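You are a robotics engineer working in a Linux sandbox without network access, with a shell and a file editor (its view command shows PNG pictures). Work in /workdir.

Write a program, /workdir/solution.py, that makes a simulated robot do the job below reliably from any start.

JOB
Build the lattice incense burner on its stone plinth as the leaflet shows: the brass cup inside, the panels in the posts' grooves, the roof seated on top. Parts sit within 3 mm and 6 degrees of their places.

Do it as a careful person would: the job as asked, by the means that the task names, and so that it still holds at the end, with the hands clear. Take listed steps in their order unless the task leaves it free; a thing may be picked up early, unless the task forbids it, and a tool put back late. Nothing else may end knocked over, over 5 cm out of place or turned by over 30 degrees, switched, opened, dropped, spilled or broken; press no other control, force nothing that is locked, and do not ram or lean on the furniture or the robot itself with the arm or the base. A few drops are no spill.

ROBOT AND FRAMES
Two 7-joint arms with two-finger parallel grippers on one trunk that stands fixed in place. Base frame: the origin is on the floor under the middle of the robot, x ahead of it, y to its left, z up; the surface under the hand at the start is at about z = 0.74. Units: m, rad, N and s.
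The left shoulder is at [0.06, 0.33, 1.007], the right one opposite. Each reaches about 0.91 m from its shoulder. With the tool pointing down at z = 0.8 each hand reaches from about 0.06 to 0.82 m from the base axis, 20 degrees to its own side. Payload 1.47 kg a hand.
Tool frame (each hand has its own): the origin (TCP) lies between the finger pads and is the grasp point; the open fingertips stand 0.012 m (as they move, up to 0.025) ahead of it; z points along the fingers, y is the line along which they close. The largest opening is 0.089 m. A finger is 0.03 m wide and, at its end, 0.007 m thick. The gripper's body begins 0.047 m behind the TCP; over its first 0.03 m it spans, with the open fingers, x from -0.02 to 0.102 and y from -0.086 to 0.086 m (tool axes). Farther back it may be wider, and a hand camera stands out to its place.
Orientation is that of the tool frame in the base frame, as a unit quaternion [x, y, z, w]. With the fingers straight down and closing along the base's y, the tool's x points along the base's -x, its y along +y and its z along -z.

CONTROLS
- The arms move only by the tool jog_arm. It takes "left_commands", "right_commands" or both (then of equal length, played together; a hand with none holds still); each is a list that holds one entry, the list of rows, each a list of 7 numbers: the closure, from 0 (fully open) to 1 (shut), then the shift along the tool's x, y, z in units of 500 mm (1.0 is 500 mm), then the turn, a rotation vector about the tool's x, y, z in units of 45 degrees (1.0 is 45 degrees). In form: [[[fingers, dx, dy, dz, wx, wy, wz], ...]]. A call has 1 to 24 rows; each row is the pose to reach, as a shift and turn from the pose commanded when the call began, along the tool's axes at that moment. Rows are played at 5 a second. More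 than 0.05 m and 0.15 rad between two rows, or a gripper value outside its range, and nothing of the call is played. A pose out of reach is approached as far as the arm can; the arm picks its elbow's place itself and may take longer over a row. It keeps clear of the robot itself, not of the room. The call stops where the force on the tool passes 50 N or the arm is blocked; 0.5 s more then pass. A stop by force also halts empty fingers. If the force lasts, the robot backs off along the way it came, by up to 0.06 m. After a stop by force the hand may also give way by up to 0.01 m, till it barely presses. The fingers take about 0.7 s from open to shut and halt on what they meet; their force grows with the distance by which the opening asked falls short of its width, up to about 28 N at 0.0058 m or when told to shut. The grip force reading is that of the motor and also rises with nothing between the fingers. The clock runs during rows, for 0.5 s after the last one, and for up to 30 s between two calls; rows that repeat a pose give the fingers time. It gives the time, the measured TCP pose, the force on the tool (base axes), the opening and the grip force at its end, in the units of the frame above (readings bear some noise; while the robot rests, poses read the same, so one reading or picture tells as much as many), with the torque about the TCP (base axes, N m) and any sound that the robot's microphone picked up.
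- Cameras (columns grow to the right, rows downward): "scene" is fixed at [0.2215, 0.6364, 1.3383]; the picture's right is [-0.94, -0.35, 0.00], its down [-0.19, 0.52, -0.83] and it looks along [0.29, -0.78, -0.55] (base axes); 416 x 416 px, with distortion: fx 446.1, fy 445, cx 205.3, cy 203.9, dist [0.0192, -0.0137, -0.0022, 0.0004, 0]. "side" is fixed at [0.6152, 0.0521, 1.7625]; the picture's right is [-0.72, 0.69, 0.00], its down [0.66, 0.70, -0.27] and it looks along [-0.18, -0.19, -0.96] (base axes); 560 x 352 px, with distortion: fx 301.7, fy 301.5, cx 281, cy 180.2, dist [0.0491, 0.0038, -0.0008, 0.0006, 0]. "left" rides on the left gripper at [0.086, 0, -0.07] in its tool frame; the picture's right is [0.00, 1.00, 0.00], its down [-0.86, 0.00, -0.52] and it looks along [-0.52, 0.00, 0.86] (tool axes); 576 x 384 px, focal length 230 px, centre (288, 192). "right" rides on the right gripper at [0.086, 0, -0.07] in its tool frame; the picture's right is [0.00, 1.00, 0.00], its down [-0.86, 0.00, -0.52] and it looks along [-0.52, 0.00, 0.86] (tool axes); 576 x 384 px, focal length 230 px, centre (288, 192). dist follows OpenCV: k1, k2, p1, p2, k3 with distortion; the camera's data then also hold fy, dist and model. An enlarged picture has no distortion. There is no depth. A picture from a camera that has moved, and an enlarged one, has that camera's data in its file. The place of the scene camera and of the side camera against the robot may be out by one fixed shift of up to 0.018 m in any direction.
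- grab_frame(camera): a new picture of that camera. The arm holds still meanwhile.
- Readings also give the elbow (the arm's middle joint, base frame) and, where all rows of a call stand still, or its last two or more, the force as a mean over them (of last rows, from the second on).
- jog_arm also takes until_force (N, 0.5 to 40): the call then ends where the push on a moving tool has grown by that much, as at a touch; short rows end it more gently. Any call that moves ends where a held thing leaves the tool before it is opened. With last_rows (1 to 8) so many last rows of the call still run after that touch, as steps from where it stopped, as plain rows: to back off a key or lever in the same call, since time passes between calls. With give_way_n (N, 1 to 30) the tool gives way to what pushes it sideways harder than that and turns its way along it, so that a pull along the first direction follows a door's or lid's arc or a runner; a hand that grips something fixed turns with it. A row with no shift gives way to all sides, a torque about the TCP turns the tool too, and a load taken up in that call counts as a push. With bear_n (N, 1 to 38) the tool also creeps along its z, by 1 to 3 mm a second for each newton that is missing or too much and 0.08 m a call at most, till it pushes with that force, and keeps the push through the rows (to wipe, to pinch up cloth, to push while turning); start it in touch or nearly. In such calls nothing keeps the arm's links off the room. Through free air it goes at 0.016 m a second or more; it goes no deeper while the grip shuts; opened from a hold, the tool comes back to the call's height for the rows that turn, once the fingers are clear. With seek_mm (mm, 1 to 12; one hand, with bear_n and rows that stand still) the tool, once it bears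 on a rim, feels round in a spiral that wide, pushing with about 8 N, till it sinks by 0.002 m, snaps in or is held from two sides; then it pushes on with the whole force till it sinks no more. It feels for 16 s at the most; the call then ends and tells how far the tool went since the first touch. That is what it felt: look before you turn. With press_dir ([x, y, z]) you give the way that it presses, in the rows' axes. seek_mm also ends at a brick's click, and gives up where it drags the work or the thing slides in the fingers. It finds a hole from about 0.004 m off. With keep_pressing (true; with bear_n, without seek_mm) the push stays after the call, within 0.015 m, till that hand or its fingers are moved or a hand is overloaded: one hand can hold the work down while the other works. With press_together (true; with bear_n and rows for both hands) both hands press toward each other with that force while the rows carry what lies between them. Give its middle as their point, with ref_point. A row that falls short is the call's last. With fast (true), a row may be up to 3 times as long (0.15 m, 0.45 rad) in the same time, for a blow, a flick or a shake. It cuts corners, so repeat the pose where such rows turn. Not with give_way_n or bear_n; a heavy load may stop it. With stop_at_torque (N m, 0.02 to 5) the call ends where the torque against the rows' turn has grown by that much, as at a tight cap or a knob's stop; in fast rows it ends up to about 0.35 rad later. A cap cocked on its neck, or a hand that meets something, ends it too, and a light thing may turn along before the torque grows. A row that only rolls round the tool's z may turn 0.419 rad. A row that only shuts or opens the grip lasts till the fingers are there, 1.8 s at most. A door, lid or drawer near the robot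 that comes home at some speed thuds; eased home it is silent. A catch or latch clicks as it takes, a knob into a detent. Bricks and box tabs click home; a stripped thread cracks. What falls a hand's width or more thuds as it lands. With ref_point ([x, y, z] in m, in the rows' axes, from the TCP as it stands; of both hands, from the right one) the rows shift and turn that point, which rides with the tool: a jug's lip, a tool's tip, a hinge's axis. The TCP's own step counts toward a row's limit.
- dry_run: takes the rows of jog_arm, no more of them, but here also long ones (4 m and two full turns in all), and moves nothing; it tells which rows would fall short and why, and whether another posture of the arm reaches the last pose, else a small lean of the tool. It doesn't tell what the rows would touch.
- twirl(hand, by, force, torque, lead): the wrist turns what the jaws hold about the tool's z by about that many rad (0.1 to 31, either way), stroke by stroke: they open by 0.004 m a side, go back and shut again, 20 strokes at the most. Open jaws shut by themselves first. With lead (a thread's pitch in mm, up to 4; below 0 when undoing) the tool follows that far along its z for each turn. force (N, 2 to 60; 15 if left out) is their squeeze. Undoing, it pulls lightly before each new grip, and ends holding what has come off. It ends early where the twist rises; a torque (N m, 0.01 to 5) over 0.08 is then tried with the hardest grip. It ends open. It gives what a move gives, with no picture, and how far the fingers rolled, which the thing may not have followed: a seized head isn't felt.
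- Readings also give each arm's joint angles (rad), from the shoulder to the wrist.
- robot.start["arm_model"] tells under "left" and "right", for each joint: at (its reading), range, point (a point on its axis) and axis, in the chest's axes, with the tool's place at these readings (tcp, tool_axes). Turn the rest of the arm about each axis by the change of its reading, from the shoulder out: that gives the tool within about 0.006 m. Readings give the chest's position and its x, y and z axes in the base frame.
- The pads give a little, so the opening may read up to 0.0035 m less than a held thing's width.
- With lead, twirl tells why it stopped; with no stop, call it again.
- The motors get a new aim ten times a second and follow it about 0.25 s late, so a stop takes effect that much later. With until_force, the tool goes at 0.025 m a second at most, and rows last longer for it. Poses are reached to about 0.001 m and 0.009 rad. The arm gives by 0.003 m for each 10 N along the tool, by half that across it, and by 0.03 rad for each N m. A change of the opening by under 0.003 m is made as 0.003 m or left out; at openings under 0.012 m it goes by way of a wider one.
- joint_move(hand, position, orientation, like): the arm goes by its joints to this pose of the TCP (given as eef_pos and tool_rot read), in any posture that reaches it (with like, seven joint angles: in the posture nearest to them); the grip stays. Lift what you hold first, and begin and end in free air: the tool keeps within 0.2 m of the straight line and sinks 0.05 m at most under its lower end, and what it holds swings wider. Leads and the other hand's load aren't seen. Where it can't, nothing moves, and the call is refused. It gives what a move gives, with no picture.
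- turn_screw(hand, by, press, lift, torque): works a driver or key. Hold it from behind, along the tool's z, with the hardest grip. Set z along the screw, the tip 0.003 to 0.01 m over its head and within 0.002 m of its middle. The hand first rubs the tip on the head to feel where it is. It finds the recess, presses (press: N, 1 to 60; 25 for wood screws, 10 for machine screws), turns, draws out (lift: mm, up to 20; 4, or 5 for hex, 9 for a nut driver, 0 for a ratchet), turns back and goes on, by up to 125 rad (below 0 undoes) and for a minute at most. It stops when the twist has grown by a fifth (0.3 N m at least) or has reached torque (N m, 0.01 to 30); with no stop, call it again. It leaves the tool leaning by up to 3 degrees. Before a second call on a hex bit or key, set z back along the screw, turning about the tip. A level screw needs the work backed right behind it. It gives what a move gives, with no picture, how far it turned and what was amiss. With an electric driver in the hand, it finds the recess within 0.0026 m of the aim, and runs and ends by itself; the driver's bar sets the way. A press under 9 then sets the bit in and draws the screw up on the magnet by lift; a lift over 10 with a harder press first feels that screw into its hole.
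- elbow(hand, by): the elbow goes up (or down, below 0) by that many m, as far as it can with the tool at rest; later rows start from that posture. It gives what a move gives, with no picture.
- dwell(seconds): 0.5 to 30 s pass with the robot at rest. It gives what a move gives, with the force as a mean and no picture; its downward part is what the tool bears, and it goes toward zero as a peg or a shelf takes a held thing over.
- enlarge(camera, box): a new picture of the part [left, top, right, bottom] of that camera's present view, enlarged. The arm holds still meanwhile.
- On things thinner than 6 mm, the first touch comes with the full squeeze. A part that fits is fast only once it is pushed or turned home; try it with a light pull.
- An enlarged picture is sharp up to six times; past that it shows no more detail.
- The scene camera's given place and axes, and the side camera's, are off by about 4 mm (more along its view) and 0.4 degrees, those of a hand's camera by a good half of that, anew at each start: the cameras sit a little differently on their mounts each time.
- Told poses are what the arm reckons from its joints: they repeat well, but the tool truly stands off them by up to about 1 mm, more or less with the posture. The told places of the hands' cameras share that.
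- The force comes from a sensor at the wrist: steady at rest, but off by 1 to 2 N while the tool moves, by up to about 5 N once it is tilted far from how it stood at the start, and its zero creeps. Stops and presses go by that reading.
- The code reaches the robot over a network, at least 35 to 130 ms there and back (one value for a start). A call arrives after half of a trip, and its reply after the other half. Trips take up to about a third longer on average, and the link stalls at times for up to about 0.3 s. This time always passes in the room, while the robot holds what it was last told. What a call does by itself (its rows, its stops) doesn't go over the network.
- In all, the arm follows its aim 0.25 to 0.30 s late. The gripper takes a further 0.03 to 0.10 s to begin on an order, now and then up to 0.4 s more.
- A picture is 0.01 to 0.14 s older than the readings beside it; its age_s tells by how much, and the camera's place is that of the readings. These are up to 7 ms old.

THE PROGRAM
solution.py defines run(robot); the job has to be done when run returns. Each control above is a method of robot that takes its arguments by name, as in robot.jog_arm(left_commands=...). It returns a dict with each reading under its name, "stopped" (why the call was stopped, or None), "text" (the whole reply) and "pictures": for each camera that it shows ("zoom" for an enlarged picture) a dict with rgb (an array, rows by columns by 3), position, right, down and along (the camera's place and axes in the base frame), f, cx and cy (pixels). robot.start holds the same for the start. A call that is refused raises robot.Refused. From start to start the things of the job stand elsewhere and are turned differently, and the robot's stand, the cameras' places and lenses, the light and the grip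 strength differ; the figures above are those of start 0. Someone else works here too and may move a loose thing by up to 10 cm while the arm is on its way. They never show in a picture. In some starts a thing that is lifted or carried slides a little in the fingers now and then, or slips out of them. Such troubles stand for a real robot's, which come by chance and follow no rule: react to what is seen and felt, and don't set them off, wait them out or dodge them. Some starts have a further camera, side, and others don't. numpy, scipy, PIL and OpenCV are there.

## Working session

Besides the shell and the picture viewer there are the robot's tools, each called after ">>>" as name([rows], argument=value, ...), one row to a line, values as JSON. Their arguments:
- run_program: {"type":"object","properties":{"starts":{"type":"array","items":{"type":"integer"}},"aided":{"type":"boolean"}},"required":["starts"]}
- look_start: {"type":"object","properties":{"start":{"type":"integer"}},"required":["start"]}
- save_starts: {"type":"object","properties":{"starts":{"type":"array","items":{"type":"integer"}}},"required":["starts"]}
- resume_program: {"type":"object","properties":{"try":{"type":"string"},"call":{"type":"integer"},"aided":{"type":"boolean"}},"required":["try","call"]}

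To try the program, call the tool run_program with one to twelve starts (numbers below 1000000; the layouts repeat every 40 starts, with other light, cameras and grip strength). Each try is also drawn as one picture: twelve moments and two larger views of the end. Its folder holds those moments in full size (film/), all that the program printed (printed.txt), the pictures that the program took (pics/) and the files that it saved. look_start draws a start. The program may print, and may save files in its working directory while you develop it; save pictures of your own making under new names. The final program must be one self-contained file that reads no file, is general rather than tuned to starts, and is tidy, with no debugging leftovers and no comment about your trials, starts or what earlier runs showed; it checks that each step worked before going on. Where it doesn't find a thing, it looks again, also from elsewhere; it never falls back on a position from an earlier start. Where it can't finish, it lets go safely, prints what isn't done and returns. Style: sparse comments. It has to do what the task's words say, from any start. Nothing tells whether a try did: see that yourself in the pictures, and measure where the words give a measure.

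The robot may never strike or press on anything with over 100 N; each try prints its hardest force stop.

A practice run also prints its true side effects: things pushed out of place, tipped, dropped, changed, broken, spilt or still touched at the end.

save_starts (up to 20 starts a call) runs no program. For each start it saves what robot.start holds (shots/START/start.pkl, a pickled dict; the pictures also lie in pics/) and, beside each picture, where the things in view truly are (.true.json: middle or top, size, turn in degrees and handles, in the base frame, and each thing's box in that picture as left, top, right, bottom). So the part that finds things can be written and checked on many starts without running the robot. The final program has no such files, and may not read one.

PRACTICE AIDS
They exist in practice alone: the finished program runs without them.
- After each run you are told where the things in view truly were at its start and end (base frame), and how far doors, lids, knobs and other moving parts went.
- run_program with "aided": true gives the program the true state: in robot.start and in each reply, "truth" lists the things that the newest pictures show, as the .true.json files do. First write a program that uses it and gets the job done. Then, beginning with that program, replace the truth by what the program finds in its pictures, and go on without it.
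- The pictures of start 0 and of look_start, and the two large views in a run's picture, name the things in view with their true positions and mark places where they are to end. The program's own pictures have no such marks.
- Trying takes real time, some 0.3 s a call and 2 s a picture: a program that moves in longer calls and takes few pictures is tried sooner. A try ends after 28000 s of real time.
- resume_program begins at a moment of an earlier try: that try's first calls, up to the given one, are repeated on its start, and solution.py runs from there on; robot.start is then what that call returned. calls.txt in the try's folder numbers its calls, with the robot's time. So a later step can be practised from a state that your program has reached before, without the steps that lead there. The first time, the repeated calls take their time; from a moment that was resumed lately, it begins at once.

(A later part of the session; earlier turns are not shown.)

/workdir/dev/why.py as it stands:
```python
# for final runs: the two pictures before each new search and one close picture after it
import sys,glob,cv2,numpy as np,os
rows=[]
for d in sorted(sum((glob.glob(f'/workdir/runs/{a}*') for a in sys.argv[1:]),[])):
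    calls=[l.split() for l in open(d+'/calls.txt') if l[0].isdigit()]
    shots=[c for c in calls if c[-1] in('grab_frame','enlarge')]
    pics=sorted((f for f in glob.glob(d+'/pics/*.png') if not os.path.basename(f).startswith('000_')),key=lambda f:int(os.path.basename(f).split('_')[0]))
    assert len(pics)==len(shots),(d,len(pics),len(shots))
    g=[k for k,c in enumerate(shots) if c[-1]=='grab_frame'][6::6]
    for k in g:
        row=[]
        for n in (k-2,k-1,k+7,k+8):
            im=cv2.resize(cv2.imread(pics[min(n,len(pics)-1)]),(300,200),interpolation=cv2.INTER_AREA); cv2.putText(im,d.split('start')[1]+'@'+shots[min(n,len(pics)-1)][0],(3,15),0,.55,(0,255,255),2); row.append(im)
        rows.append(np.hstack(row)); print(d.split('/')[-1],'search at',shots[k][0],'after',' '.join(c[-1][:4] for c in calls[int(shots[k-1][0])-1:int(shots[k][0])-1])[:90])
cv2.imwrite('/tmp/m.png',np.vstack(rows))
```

>>> run_program(starts=[112,113,114,115,116,117,118,119,120,121,122,123])

```text
start 112: the program ran to its end; ended at 547 s after 474 calls; force stops 0; side effects: none; picture: runs/036_start112/film.png
truly, at the start (base frame, m): brass ash cup middle [0.484, -0.106, 0.752], turned 135.0 degrees; grooved post middle [0.725, 0.424, 0.797], turned -90.0 degrees; grooved post middle [0.725, 0.359, 0.797], turned 0.0 degrees; grooved post middle [0.726, 0.294, 0.797], turned -90.0 degrees; grooved post middle [0.726, 0.229, 0.797], turned -180.0 degrees; lattice panel middle [0.583, -0.165, 0.787], turned 33.0 degrees; lattice panel middle [0.607, -0.202, 0.787], turned 33.0 degrees; lattice panel middle [0.63, -0.24, 0.787], turned 33.0 degrees; lattice panel middle [0.654, -0.277, 0.787], turned 33.0 degrees; stepped roof middle [0.579, 0.238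, 0.769], turned -122.0 degrees; panel holder middle [0.618, -0.221, 0.753], turned -57.0 degrees; black thumb nut middle [0.51, 0.66, 0.752], turned -90.0 degrees; brass collar middle [0.51, 0.75, 0.744], turned -90.0 degrees; stone plinth middle [0.64, 0.06, 0.754], turned -90.0 degrees; swivel cover middle [0.6, 0.68, 0.746], turned -87.0 degrees
truly, at the end (base frame, m): brass ash cup middle [0.641, 0.06, 0.774], turned 135.0 degrees; grooved post middle [0.598, 0.102, 0.801], turned -90.0 degrees; grooved post middle [0.598, 0.019, 0.801], turned 0.0 degrees; grooved post middle [0.682, 0.102, 0.801], turned -180.0 degrees; grooved post middle [0.682, 0.018, 0.801], turned 90.0 degrees; lattice panel middle [0.682, 0.06, 0.809], turned 90.0 degrees; lattice panel middle [0.598, 0.061, 0.809], turned 90.0 degrees; lattice panel middle [0.64, 0.102, 0.809], turned 0.0 degrees; lattice panel middle [0.64, 0.019, 0.809], turned 0.0 degrees; stepped roof middle [0.64, 0.061, 0.874], turned 180.0 degrees; black thumb nut middle [0.51, 0.66, 0.752], turned -90.0 degrees; swivel cover middle [0.6, 0.68, 0.746], turned -87.0 degrees; carousel disc middle [0.627, -0.74, 0.765], turned -70.0 degrees; dark tier middle [0.7, 0.68, 0.751], turned -93.0 degrees; bottom tier middle [0.65, 0.88, 0.793], turned -90.0 degrees

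start 113: the program ran to its end; ended at 616 s after 484 calls; force stops 0; side effects: none; picture: runs/036_start113/film.png
truly, at the start (base frame, m): brass ash cup middle [0.525, 0.095, 0.752], turned -17.0 degrees; grooved post middle [0.6, 0.287, 0.797], turned -93.0 degrees; grooved post middle [0.597, 0.222, 0.797], turned -3.0 degrees; grooved post middle [0.594, 0.157, 0.797], turned -93.0 degrees; grooved post middle [0.591, 0.092, 0.797], turned 177.0 degrees; lattice panel middle [0.437, -0.201, 0.787], turned 20.0 degrees; lattice panel middle [0.452, -0.242, 0.787], turned 20.0 degrees; lattice panel middle [0.467, -0.283, 0.787], turned 20.0 degrees; lattice panel middle [0.482, -0.325, 0.787], turned 20.0 degrees; stepped roof middle [0.401, 0.184, 0.769], turned -162.0 degrees; panel holder middle [0.46, -0.263, 0.753], turned -70.0 degrees; stone plinth middle [0.54, -0.04, 0.754], turned -90.0 degrees; brass collar middle [0.41, 0.65, 0.744], turned -90.0 degrees; swivel cover middle [0.5, 0.58, 0.746], turned -87.0 degrees; black thumb nut middle [0.41, 0.56, 0.752], turned -90.0 degrees; bottom tier middle [0.55, 0.78, 0.793], turned -90.0 degrees
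truly, at the end (base frame, m): brass ash cup middle [0.541, -0.04, 0.774], turned -47.0 degrees; grooved post middle [0.582, 0.002, 0.801], turned -180.0 degrees; grooved post middle [0.498, -0.082, 0.801], turned 0.0 degrees; grooved post middle [0.498, 0.002, 0.801], turned -90.0 degrees; grooved post middle [0.582, -0.082, 0.801], turned 90.0 degrees; lattice panel middle [0.54, 0.002, 0.809], turned 0.0 degrees; lattice panel middle [0.541, -0.081, 0.809], turned 0.0 degrees; lattice panel middle [0.499, -0.039, 0.809], turned 90.0 degrees; lattice panel middle [0.582, -0.04, 0.809], turned 90.0 degrees; stepped roof middle [0.54, -0.04, 0.875], turned 180.0 degrees; swivel cover middle [0.5, 0.58, 0.746], turned -87.0 degrees; black thumb nut middle [0.41, 0.56, 0.752], turned -90.0 degrees; dark tier middle [0.6, 0.58, 0.751], turned -93.0 degrees; bottom tier middle [0.55, 0.78, 0.793], turned -90.0 degrees; carousel disc middle [0.527, -0.84, 0.765], turned -70.0 degrees; leaflet middle [0.79, 0.78, 0.873], turned -90.0 degrees

start 114: the program ran to its end; ended at 634 s after 486 calls; force stops 0; side effects: none; picture: runs/036_start114/film.png
truly, at the start (base frame, m): brass ash cup middle [0.512, 0.142, 0.752], turned 12.0 degrees; grooved post middle [0.758, 0.377, 0.797], turned -88.0 degrees; grooved post middle [0.76, 0.312, 0.797], turned 2.0 degrees; grooved post middle [0.763, 0.247, 0.797], turned -88.0 degrees; grooved post middle [0.765, 0.182, 0.797], turned -178.0 degrees; lattice panel middle [0.6, -0.106, 0.787], turned 3.0 degrees; lattice panel middle [0.602, -0.15, 0.787], turned 3.0 degrees; lattice panel middle [0.604, -0.194, 0.787], turned 3.0 degrees; lattice panel middle [0.606, -0.238, 0.787], turned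 3.0 degrees; stepped roof middle [0.635, 0.38, 0.769], turned 173.0 degrees; panel holder middle [0.603, -0.172, 0.753], turned -87.0 degrees; black thumb nut middle [0.56, 0.66, 0.752], turned -90.0 degrees; brass collar middle [0.56, 0.75, 0.744], turned -90.0 degrees; swivel cover middle [0.65, 0.68, 0.746], turned -87.0 degrees; stone plinth middle [0.69, 0.06, 0.754], turned -90.0 degrees
truly, at the end (base frame, m): brass ash cup middle [0.69, 0.06, 0.774], turned 12.0 degrees; grooved post middle [0.648, 0.102, 0.801], turned -90.0 degrees; grooved post middle [0.732, 0.018, 0.801], turned 90.0 degrees; grooved post middle [0.648, 0.018, 0.801], turned 0.0 degrees; grooved post middle [0.732, 0.102, 0.801], turned -180.0 degrees; lattice panel middle [0.69, 0.102, 0.809], turned 0.0 degrees; lattice panel middle [0.732, 0.06, 0.809], turned -90.0 degrees; lattice panel middle [0.69, 0.019, 0.809], turned 0.0 degrees; lattice panel middle [0.648, 0.06, 0.809], turned 90.0 degrees; stepped roof middle [0.69, 0.06, 0.874], turned 90.0 degrees; black thumb nut middle [0.56, 0.66, 0.752], turned -90.0 degrees; brass collar middle [0.56, 0.75, 0.744], turned -90.0 degrees; swivel cover middle [0.65, 0.68, 0.746], turned -87.0 degrees; carousel disc middle [0.677, -0.74, 0.765], turned -70.0 degrees; dark tier middle [0.75, 0.68, 0.751], turned -93.0 degrees

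start 115: the program ran to its end; ended at 549 s after 439 calls; force stops 0; side effects: none; picture: runs/036_start115/film.png
truly, at the start (base frame, m): brass ash cup middle [0.496, -0.168, 0.752], turned -55.0 degrees; grooved post middle [0.714, 0.351, 0.797], turned -94.0 degrees; grooved post middle [0.71, 0.286, 0.797], turned -4.0 degrees; grooved post middle [0.705, 0.221, 0.797], turned -94.0 degrees; grooved post middle [0.7, 0.156, 0.797], turned 176.0 degrees; lattice panel middle [0.651, -0.096, 0.787], turned -4.0 degrees; lattice panel middle [0.648, -0.14, 0.787], turned -4.0 degrees; lattice panel middle [0.644, -0.184, 0.787], turned -4.0 degrees; lattice panel middle [0.641, -0.228, 0.787], turned -4.0 degrees; stepped roof middle [0.555, 0.345, 0.769], turned 54.0 degrees; black thumb nut middle [0.51, 0.61, 0.752], turned -90.0 degrees; brass collar middle [0.51, 0.7, 0.744], turned -90.0 degrees; swivel cover middle [0.6, 0.63, 0.746], turned -87.0 degrees; bottom tier middle [0.65, 0.83, 0.793], turned -90.0 degrees; dark tier middle [0.7, 0.63, 0.751], turned -93.0 degrees
truly, at the end (base frame, m): brass ash cup middle [0.641, 0.01, 0.774], turned -55.0 degrees; grooved post middle [0.598, 0.052, 0.801], turned -90.0 degrees; grooved post middle [0.598, -0.032, 0.801], turned 0.0 degrees; grooved post middle [0.682, 0.052, 0.801], turned -180.0 degrees; grooved post middle [0.682, -0.032, 0.801], turned 90.0 degrees; lattice panel middle [0.64, -0.032, 0.809], turned 0.0 degrees; lattice panel middle [0.598, 0.01, 0.809], turned 90.0 degrees; lattice panel middle [0.64, 0.052, 0.809], turned 0.0 degrees; lattice panel middle [0.682, 0.01, 0.809], turned 90.0 degrees; stepped roof middle [0.64, 0.011, 0.875], turned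 0.0 degrees; black thumb nut middle [0.51, 0.61, 0.752], turned -90.0 degrees; brass collar middle [0.51, 0.7, 0.744], turned -90.0 degrees; swivel cover middle [0.6, 0.63, 0.746], turned -87.0 degrees; dark tier middle [0.7, 0.63, 0.751], turned -93.0 degrees; carousel disc middle [0.627, -0.79, 0.765], turned -70.0 degrees; bottom tier middle [0.65, 0.83, 0.793], turned -90.0 degrees

start 116: the program ran to its end; ended at 547 s after 431 calls; force stops 0; side effects: none; picture: runs/036_start116/film.png
truly, at the start (base frame, m): brass ash cup middle [0.507, -0.116, 0.752], turned -2.0 degrees; grooved post middle [0.711, 0.42, 0.797], turned -95.0 degrees; grooved post middle [0.706, 0.355, 0.797], turned -5.0 degrees; grooved post middle [0.7, 0.291, 0.797], turned -95.0 degrees; grooved post middle [0.695, 0.226, 0.797], turned 175.0 degrees; lattice panel middle [0.656, -0.017, 0.787], turned 16.0 degrees; lattice panel middle [0.669, -0.059, 0.787], turned 16.0 degrees; lattice panel middle [0.681, -0.101, 0.787], turned 16.0 degrees; lattice panel middle [0.693, -0.144, 0.787], turned 16.0 degrees; stepped roof middle [0.568, 0.334, 0.769], turned -52.0 degrees; carousel disc middle [0.627, -0.69, 0.765], turned -70.0 degrees; black thumb nut middle [0.51, 0.71, 0.752], turned -90.0 degrees; carousel foot middle [0.617, -0.94, 0.786], turned -90.0 degrees; brass collar middle [0.51, 0.8, 0.744], turned -90.0 degrees; swivel cover middle [0.6, 0.73, 0.746], turned -87.0 degrees
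truly, at the end (base frame, m): brass ash cup middle [0.64, 0.109, 0.774], turned -2.0 degrees; grooved post middle [0.598, 0.152, 0.801], turned -89.0 degrees; grooved post middle [0.598, 0.068, 0.801], turned 0.0 degrees; grooved post middle [0.682, 0.152, 0.801], turned 180.0 degrees; grooved post middle [0.682, 0.068, 0.801], turned 90.0 degrees; lattice panel middle [0.682, 0.109, 0.809], turned -90.0 degrees; lattice panel middle [0.641, 0.152, 0.809], turned 0.0 degrees; lattice panel middle [0.641, 0.067, 0.809], turned 0.0 degrees; lattice panel middle [0.598, 0.11, 0.809], turned 90.0 degrees; stepped roof middle [0.641, 0.11, 0.874], turned -90.0 degrees; black thumb nut middle [0.51, 0.71, 0.752], turned -90.0 degrees; carousel disc middle [0.627, -0.69, 0.765], turned -70.0 degrees; swivel cover middle [0.6, 0.73, 0.746], turned -87.0 degrees; brass collar middle [0.51, 0.8, 0.744], turned -90.0 degrees; dark tier middle [0.7, 0.73, 0.751], turned -93.0 degrees

start 117: the program ran to its end; ended at 671 s after 502 calls; force stops 0; side effects: none; picture: runs/036_start117/film.png
truly, at the start (base frame, m): brass ash cup middle [0.409, -0.005, 0.752], turned 147.0 degrees; grooved post middle [0.672, 0.278, 0.797], turned -102.0 degrees; grooved post middle [0.658, 0.214, 0.797], turned -12.0 degrees; grooved post middle [0.644, 0.151, 0.797], turned -102.0 degrees; grooved post middle [0.63, 0.087, 0.797], turned 168.0 degrees; lattice panel middle [0.559, -0.258, 0.787], turned 6.0 degrees; lattice panel middle [0.564, -0.301, 0.787], turned 6.0 degrees; lattice panel middle [0.569, -0.345, 0.787], turned 6.0 degrees; lattice panel middle [0.574, -0.389, 0.787], turned 6.0 degrees; stepped roof middle [0.467, 0.188, 0.769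], turned -63.0 degrees; brass collar middle [0.46, 0.65, 0.744], turned -90.0 degrees; black thumb nut middle [0.46, 0.56, 0.752], turned -90.0 degrees; swivel cover middle [0.55, 0.58, 0.746], turned -87.0 degrees; panel holder middle [0.566, -0.323, 0.753], turned -84.0 degrees; bottom tier middle [0.6, 0.78, 0.793], turned -90.0 degrees; dark tier middle [0.65, 0.58, 0.751], turned -93.0 degrees
truly, at the end (base frame, m): brass ash cup middle [0.59, -0.039, 0.774], turned 148.0 degrees; grooved post middle [0.548, 0.003, 0.801], turned -90.0 degrees; grooved post middle [0.548, -0.082, 0.801], turned 0.0 degrees; grooved post middle [0.632, 0.003, 0.801], turned -180.0 degrees; grooved post middle [0.632, -0.081, 0.801], turned 90.0 degrees; lattice panel middle [0.59, -0.081, 0.809], turned 1.0 degrees; lattice panel middle [0.548, -0.039, 0.809], turned 90.0 degrees; lattice panel middle [0.632, -0.039, 0.809], turned 90.0 degrees; lattice panel middle [0.59, 0.003, 0.809], turned 0.0 degrees; stepped roof middle [0.59, -0.04, 0.874], turned -90.0 degrees; black thumb nut middle [0.46, 0.56, 0.752], turned -90.0 degrees; brass collar middle [0.46, 0.65, 0.744], turned -90.0 degrees; swivel cover middle [0.55, 0.58, 0.746], turned -87.0 degrees; dark tier middle [0.65, 0.58, 0.751], turned -93.0 degrees; bottom tier middle [0.6, 0.78, 0.793], turned -90.0 degrees; carousel disc middle [0.577, -0.84, 0.765], turned -70.0 degrees

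start 118: the program ran to its end; ended at 531 s after 432 calls; force stops 0; side effects: none; picture: runs/036_start118/film.png
truly, at the start (base frame, m): brass ash cup middle [0.374, -0.032, 0.752], turned 68.0 degrees; grooved post middle [0.563, 0.326, 0.797], turned -71.0 degrees; grooved post middle [0.584, 0.265, 0.797], turned 19.0 degrees; grooved post middle [0.606, 0.203, 0.797], turned -71.0 degrees; grooved post middle [0.627, 0.142, 0.797], turned -161.0 degrees; lattice panel middle [0.522, -0.19, 0.787], turned 11.0 degrees; lattice panel middle [0.531, -0.233, 0.787], turned 11.0 degrees; lattice panel middle [0.539, -0.277, 0.787], turned 11.0 degrees; lattice panel middle [0.548, -0.32, 0.787], turned 11.0 degrees; stepped roof middle [0.413, 0.218, 0.769], turned -147.0 degrees; panel holder middle [0.535, -0.255, 0.753], turned -79.0 degrees; brass collar middle [0.41, 0.65, 0.744], turned -90.0 degrees; swivel cover middle [0.5, 0.58, 0.746], turned -87.0 degrees; black thumb nut middle [0.41, 0.56, 0.752], turned -90.0 degrees; bottom tier middle [0.55, 0.78, 0.793], turned -90.0 degrees; dark tier middle [0.6, 0.58, 0.751], turned -93.0 degrees
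truly, at the end (base frame, m): brass ash cup middle [0.541, -0.04, 0.774], turned 97.0 degrees; grooved post middle [0.582, 0.003, 0.801], turned 180.0 degrees; grooved post middle [0.498, -0.082, 0.801], turned 0.0 degrees; grooved post middle [0.498, 0.002, 0.801], turned -90.0 degrees; grooved post middle [0.582, -0.081, 0.801], turned 90.0 degrees; lattice panel middle [0.54, -0.081, 0.809], turned 0.0 degrees; lattice panel middle [0.497, -0.039, 0.809], turned 90.0 degrees; lattice panel middle [0.581, -0.039, 0.809], turned 90.0 degrees; lattice panel middle [0.539, 0.003, 0.809], turned 0.0 degrees; stepped roof middle [0.539, -0.039, 0.874], turned -180.0 degrees; swivel cover middle [0.5, 0.58, 0.746], turned -87.0 degrees; black thumb nut middle [0.41, 0.56, 0.752], turned -90.0 degrees; brass collar middle [0.41, 0.65, 0.744], turned -90.0 degrees; dark tier middle [0.6, 0.58, 0.751], turned -93.0 degrees; bottom tier middle [0.55, 0.78, 0.793], turned -90.0 degrees; carousel disc middle [0.527, -0.84, 0.765], turned -70.0 degrees

start 119: the program ran to its end; ended at 555 s after 433 calls; force stops 0; side effects: none; picture: runs/036_start119/film.png
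truly, at the start (base frame, m): brass ash cup middle [0.526, 0.042, 0.752], turned -100.0 degrees; grooved post middle [0.679, 0.399, 0.797], turned -84.0 degrees; grooved post middle [0.686, 0.334, 0.797], turned 6.0 degrees; grooved post middle [0.693, 0.27, 0.797], turned -84.0 degrees; grooved post middle [0.7, 0.205, 0.797], turned -174.0 degrees; lattice panel middle [0.639, -0.119, 0.787], turned -24.0 degrees; lattice panel middle [0.621, -0.159, 0.787], turned -24.0 degrees; lattice panel middle [0.603, -0.199, 0.787], turned -24.0 degrees; lattice panel middle [0.584, -0.239, 0.787], turned -24.0 degrees; stepped roof middle [0.549, 0.402, 0.769], turned 149.0 degrees; panel holder middle [0.612, -0.179, 0.753], turned -114.0 degrees; black thumb nut middle [0.51, 0.66, 0.752], turned -90.0 degrees; brass collar middle [0.51, 0.75, 0.744], turned -90.0 degrees; swivel cover middle [0.6, 0.68, 0.746], turned -87.0 degrees; stone plinth middle [0.64, 0.06, 0.754], turned -90.0 degrees
truly, at the end (base frame, m): brass ash cup middle [0.641, 0.06, 0.774], turned -100.0 degrees; grooved post middle [0.682, 0.102, 0.801], turned -180.0 degrees; grooved post middle [0.598, 0.018, 0.801], turned 0.0 degrees; grooved post middle [0.598, 0.102, 0.801], turned -90.0 degrees; grooved post middle [0.682, 0.018, 0.801], turned 89.0 degrees; lattice panel middle [0.682, 0.06, 0.809], turned -90.0 degrees; lattice panel middle [0.641, 0.102, 0.809], turned 0.0 degrees; lattice panel middle [0.64, 0.019, 0.809], turned 0.0 degrees; lattice panel middle [0.598, 0.06, 0.809], turned 90.0 degrees; stepped roof middle [0.641, 0.06, 0.874], turned 90.0 degrees; black thumb nut middle [0.51, 0.66, 0.752], turned -90.0 degrees; swivel cover middle [0.6, 0.68, 0.746], turned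 -87.0 degrees; brass collar middle [0.51, 0.75, 0.744], turned -90.0 degrees; carousel disc middle [0.627, -0.74, 0.765], turned -70.0 degrees; dark tier middle [0.7, 0.68, 0.751], turned -93.0 degrees

start 120: the program ran to its end; ended at 539 s after 449 calls; force stops 0; side effects: none; picture: runs/036_start120/film.png
truly, at the start (base frame, m): brass ash cup middle [0.465, -0.431, 0.752], turned 90.0 degrees; grooved post middle [0.603, 0.266, 0.797], turned -86.0 degrees; grooved post middle [0.607, 0.201, 0.797], turned 4.0 degrees; grooved post middle [0.611, 0.136, 0.797], turned -86.0 degrees; grooved post middle [0.615, 0.071, 0.797], turned -176.0 degrees; lattice panel middle [0.535, -0.221, 0.787], turned -35.0 degrees; lattice panel middle [0.509, -0.257, 0.787], turned -35.0 degrees; lattice panel middle [0.484, -0.293, 0.787], turned -35.0 degrees; lattice panel middle [0.459, -0.329, 0.787], turned -35.0 degrees; stepped roof middle [0.475, 0.125, 0.769], turned -111.0 degrees; post holder middle [0.609, 0.169, 0.75], turned -86.0 degrees; stone plinth middle [0.54, -0.04, 0.754], turned -90.0 degrees; leaflet middle [0.777, 0.039, 0.873], turned -88.0 degrees; panel holder middle [0.497, -0.275, 0.753], turned -125.0 degrees
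truly, at the end (base frame, m): brass ash cup middle [0.541, -0.04, 0.774], turned 180.0 degrees; grooved post middle [0.582, 0.002, 0.801], turned 180.0 degrees; grooved post middle [0.498, -0.082, 0.801], turned 1.0 degrees; grooved post middle [0.498, 0.002, 0.801], turned -90.0 degrees; grooved post middle [0.582, -0.082, 0.801], turned 90.0 degrees; lattice panel middle [0.54, 0.002, 0.809], turned 0.0 degrees; lattice panel middle [0.582, -0.04, 0.809], turned 90.0 degrees; lattice panel middle [0.499, -0.039, 0.809], turned 90.0 degrees; lattice panel middle [0.54, -0.082, 0.809], turned 0.0 degrees; stepped roof middle [0.541, -0.04, 0.874], turned -90.0 degrees; swivel cover middle [0.5, 0.58, 0.746], turned -87.0 degrees; black thumb nut middle [0.41, 0.56, 0.752], turned -90.0 degrees; dark tier middle [0.6, 0.58, 0.751], turned -93.0 degrees; carousel disc middle [0.527, -0.84, 0.765], turned -70.0 degrees

start 121: the program ran to its end; ended at 568 s after 440 calls; force stops 0; side effects: none; picture: runs/036_start121/film.png
truly, at the start (base frame, m): brass ash cup middle [0.666, -0.136, 0.752], turned -87.0 degrees; grooved post middle [0.683, 0.421, 0.797], turned -81.0 degrees; grooved post middle [0.693, 0.357, 0.797], turned 9.0 degrees; grooved post middle [0.704, 0.293, 0.797], turned -81.0 degrees; grooved post middle [0.714, 0.229, 0.797], turned -171.0 degrees; lattice panel middle [0.566, -0.01, 0.787], turned -24.0 degrees; lattice panel middle [0.548, -0.05, 0.787], turned -24.0 degrees; lattice panel middle [0.53, -0.09, 0.787], turned -24.0 degrees; lattice panel middle [0.512, -0.13, 0.787], turned -24.0 degrees; stepped roof middle [0.533, 0.371, 0.769], turned -28.0 degrees; panel holder middle [0.539, -0.07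, 0.753], turned -114.0 degrees; black thumb nut middle [0.51, 0.71, 0.752], turned -90.0 degrees; brass collar middle [0.51, 0.8, 0.744], turned -90.0 degrees; swivel cover middle [0.6, 0.73, 0.746], turned -87.0 degrees; stone plinth middle [0.64, 0.11, 0.754], turned -90.0 degrees
truly, at the end (base frame, m): brass ash cup middle [0.641, 0.11, 0.774], turned -87.0 degrees; grooved post middle [0.682, 0.152, 0.801], turned -180.0 degrees; grooved post middle [0.598, 0.068, 0.801], turned 0.0 degrees; grooved post middle [0.598, 0.152, 0.801], turned -90.0 degrees; grooved post middle [0.682, 0.068, 0.801], turned 90.0 degrees; lattice panel middle [0.682, 0.109, 0.809], turned -90.0 degrees; lattice panel middle [0.639, 0.151, 0.809], turned 0.0 degrees; lattice panel middle [0.598, 0.11, 0.809], turned -89.0 degrees; lattice panel middle [0.64, 0.068, 0.809], turned 0.0 degrees; stepped roof middle [0.64, 0.11, 0.874], turned -90.0 degrees; black thumb nut middle [0.51, 0.71, 0.752], turned -90.0 degrees; carousel disc middle [0.627, -0.69, 0.765], turned -70.0 degrees; swivel cover middle [0.6, 0.73, 0.746], turned -87.0 degrees; brass collar middle [0.51, 0.8, 0.744], turned -90.0 degrees; dark tier middle [0.7, 0.73, 0.751], turned -93.0 degrees

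start 122: the program ran to its end; ended at 633 s after 464 calls; force stops 0; side effects: none; picture: runs/036_start122/film.png
truly, at the start (base frame, m): brass ash cup middle [0.655, -0.387, 0.752], turned 52.0 degrees; grooved post middle [0.558, 0.342, 0.797], turned -86.0 degrees; grooved post middle [0.563, 0.278, 0.797], turned 4.0 degrees; grooved post middle [0.567, 0.213, 0.797], turned -86.0 degrees; grooved post middle [0.572, 0.148, 0.797], turned -176.0 degrees; lattice panel middle [0.455, -0.207, 0.787], turned -27.0 degrees; lattice panel middle [0.434, -0.246, 0.787], turned -27.0 degrees; lattice panel middle [0.414, -0.285, 0.787], turned -27.0 degrees; lattice panel middle [0.394, -0.324, 0.787], turned -27.0 degrees; stepped roof middle [0.411, 0.172, 0.769], turned -136.0 degrees; panel holder middle [0.424, -0.266, 0.753], turned -117.0 degrees; stone plinth middle [0.54, -0.04, 0.754], turned -90.0 degrees; post holder middle [0.565, 0.245, 0.75], turned -86.0 degrees
truly, at the end (base frame, m): brass ash cup middle [0.54, -0.039, 0.774], turned 83.0 degrees; grooved post middle [0.582, 0.002, 0.801], turned -180.0 degrees; grooved post middle [0.498, -0.082, 0.801], turned 0.0 degrees; grooved post middle [0.498, 0.002, 0.801], turned -90.0 degrees; grooved post middle [0.582, -0.081, 0.801], turned 90.0 degrees; lattice panel middle [0.541, -0.082, 0.809], turned 1.0 degrees; lattice panel middle [0.582, -0.04, 0.809], turned -90.0 degrees; lattice panel middle [0.498, -0.041, 0.809], turned -90.0 degrees; lattice panel middle [0.54, 0.002, 0.809], turned 0.0 degrees; stepped roof middle [0.541, -0.041, 0.874], turned -180.0 degrees; swivel cover middle [0.5, 0.58, 0.746], turned -87.0 degrees; black thumb nut middle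 [0.41, 0.56, 0.752], turned -90.0 degrees; brass collar middle [0.41, 0.65, 0.744], turned -90.0 degrees; dark tier middle [0.6, 0.58, 0.751], turned -93.0 degrees; bottom tier middle [0.55, 0.78, 0.793], turned -90.0 degrees; carousel disc middle [0.527, -0.84, 0.765], turned -70.0 degrees

start 123: the program ran to its end; ended at 554 s after 444 calls; force stops 0; side effects: none; picture: runs/036_start123/film.png
truly, at the start (base frame, m): brass ash cup middle [0.355, -0.237, 0.752], turned -143.0 degrees; grooved post middle [0.615, 0.333, 0.797], turned -90.0 degrees; grooved post middle [0.614, 0.268, 0.797], turned 0.0 degrees; grooved post middle [0.614, 0.203, 0.797], turned -90.0 degrees; grooved post middle [0.613, 0.138, 0.797], turned 180.0 degrees; lattice panel middle [0.559, -0.163, 0.787], turned 24.0 degrees; lattice panel middle [0.577, -0.204, 0.787], turned 24.0 degrees; lattice panel middle [0.595, -0.244, 0.787], turned 24.0 degrees; lattice panel middle [0.613, -0.284, 0.787], turned 24.0 degrees; stepped roof middle [0.42, 0.138, 0.769], turned -139.0 degrees; swivel cover middle [0.5, 0.58, 0.746], turned -87.0 degrees; brass collar middle [0.41, 0.65, 0.744], turned -90.0 degrees; black thumb nut middle [0.41, 0.56, 0.752], turned -90.0 degrees; dark tier middle [0.6, 0.58, 0.751], turned -93.0 degrees; bottom tier middle [0.55, 0.78, 0.793], turned -90.0 degrees; panel holder middle [0.586, -0.224, 0.753], turned -66.0 degrees
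truly, at the end (base frame, m): brass ash cup middle [0.541, -0.04, 0.774], turned -112.0 degrees; grooved post middle [0.582, 0.002, 0.801], turned -180.0 degrees; grooved post middle [0.498, -0.082, 0.801], turned 0.0 degrees; grooved post middle [0.498, 0.002, 0.801], turned -91.0 degrees; grooved post middle [0.582, -0.082, 0.801], turned 90.0 degrees; lattice panel middle [0.582, -0.04, 0.809], turned 91.0 degrees; lattice panel middle [0.54, 0.002, 0.809], turned 0.0 degrees; lattice panel middle [0.498, -0.04, 0.809], turned 90.0 degrees; lattice panel middle [0.54, -0.082, 0.809], turned 0.0 degrees; stepped roof middle [0.54, -0.04, 0.875], turned 180.0 degrees; swivel cover middle [0.5, 0.58, 0.746], turned -87.0 degrees; black thumb nut middle [0.41, 0.56, 0.752], turned -90.0 degrees; brass collar middle [0.41, 0.65, 0.744], turned -90.0 degrees; dark tier middle [0.6, 0.58, 0.751], turned -93.0 degrees; bottom tier middle [0.55, 0.78, 0.793], turned -90.0 degrees; carousel disc middle [0.527, -0.84, 0.765], turned -70.0 degrees
```

```bash
cd /workdir; cat runs/036_*/printed.txt | sort | uniq -c; python dev/why.py 036
```

```text
036_start113 search at 410 after enla jog_ jog_ join jog_ jog_ jog_ join jog_
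036_start114 search at 224 after enla jog_ jog_ jog_ jog_ jog_ jog_ jog_ jog_ join jog_ jog_ join jog_
036_start117 search at 428 after enla jog_ jog_ jog_ jog_ jog_ jog_ jog_ join jog_ jog_ jog_ join jog_
```

View /tmp/m.png

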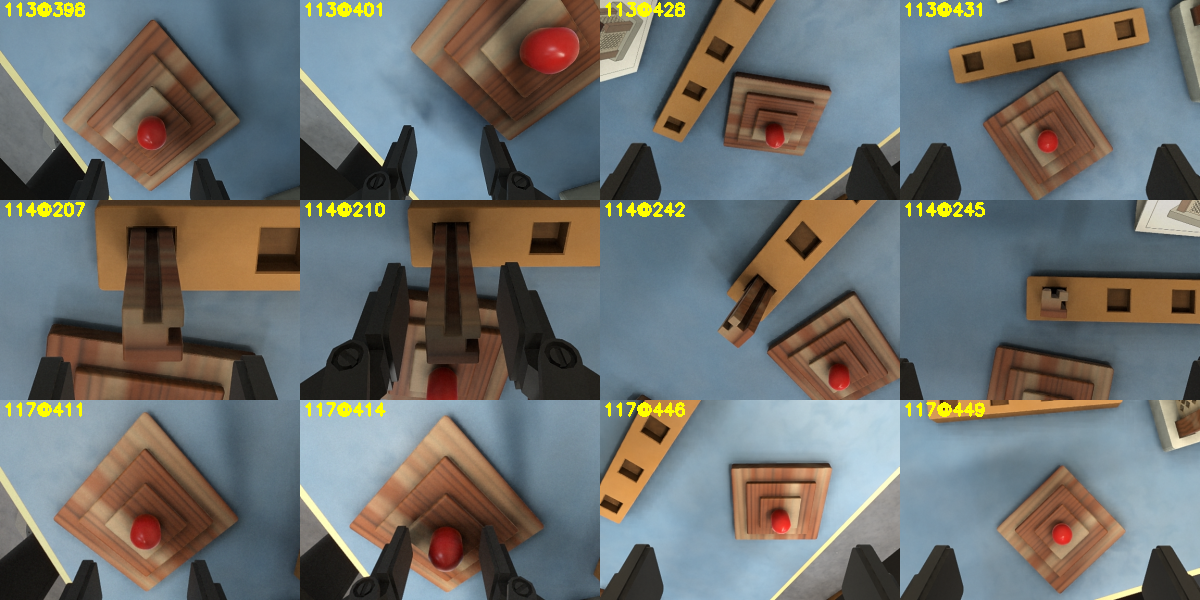

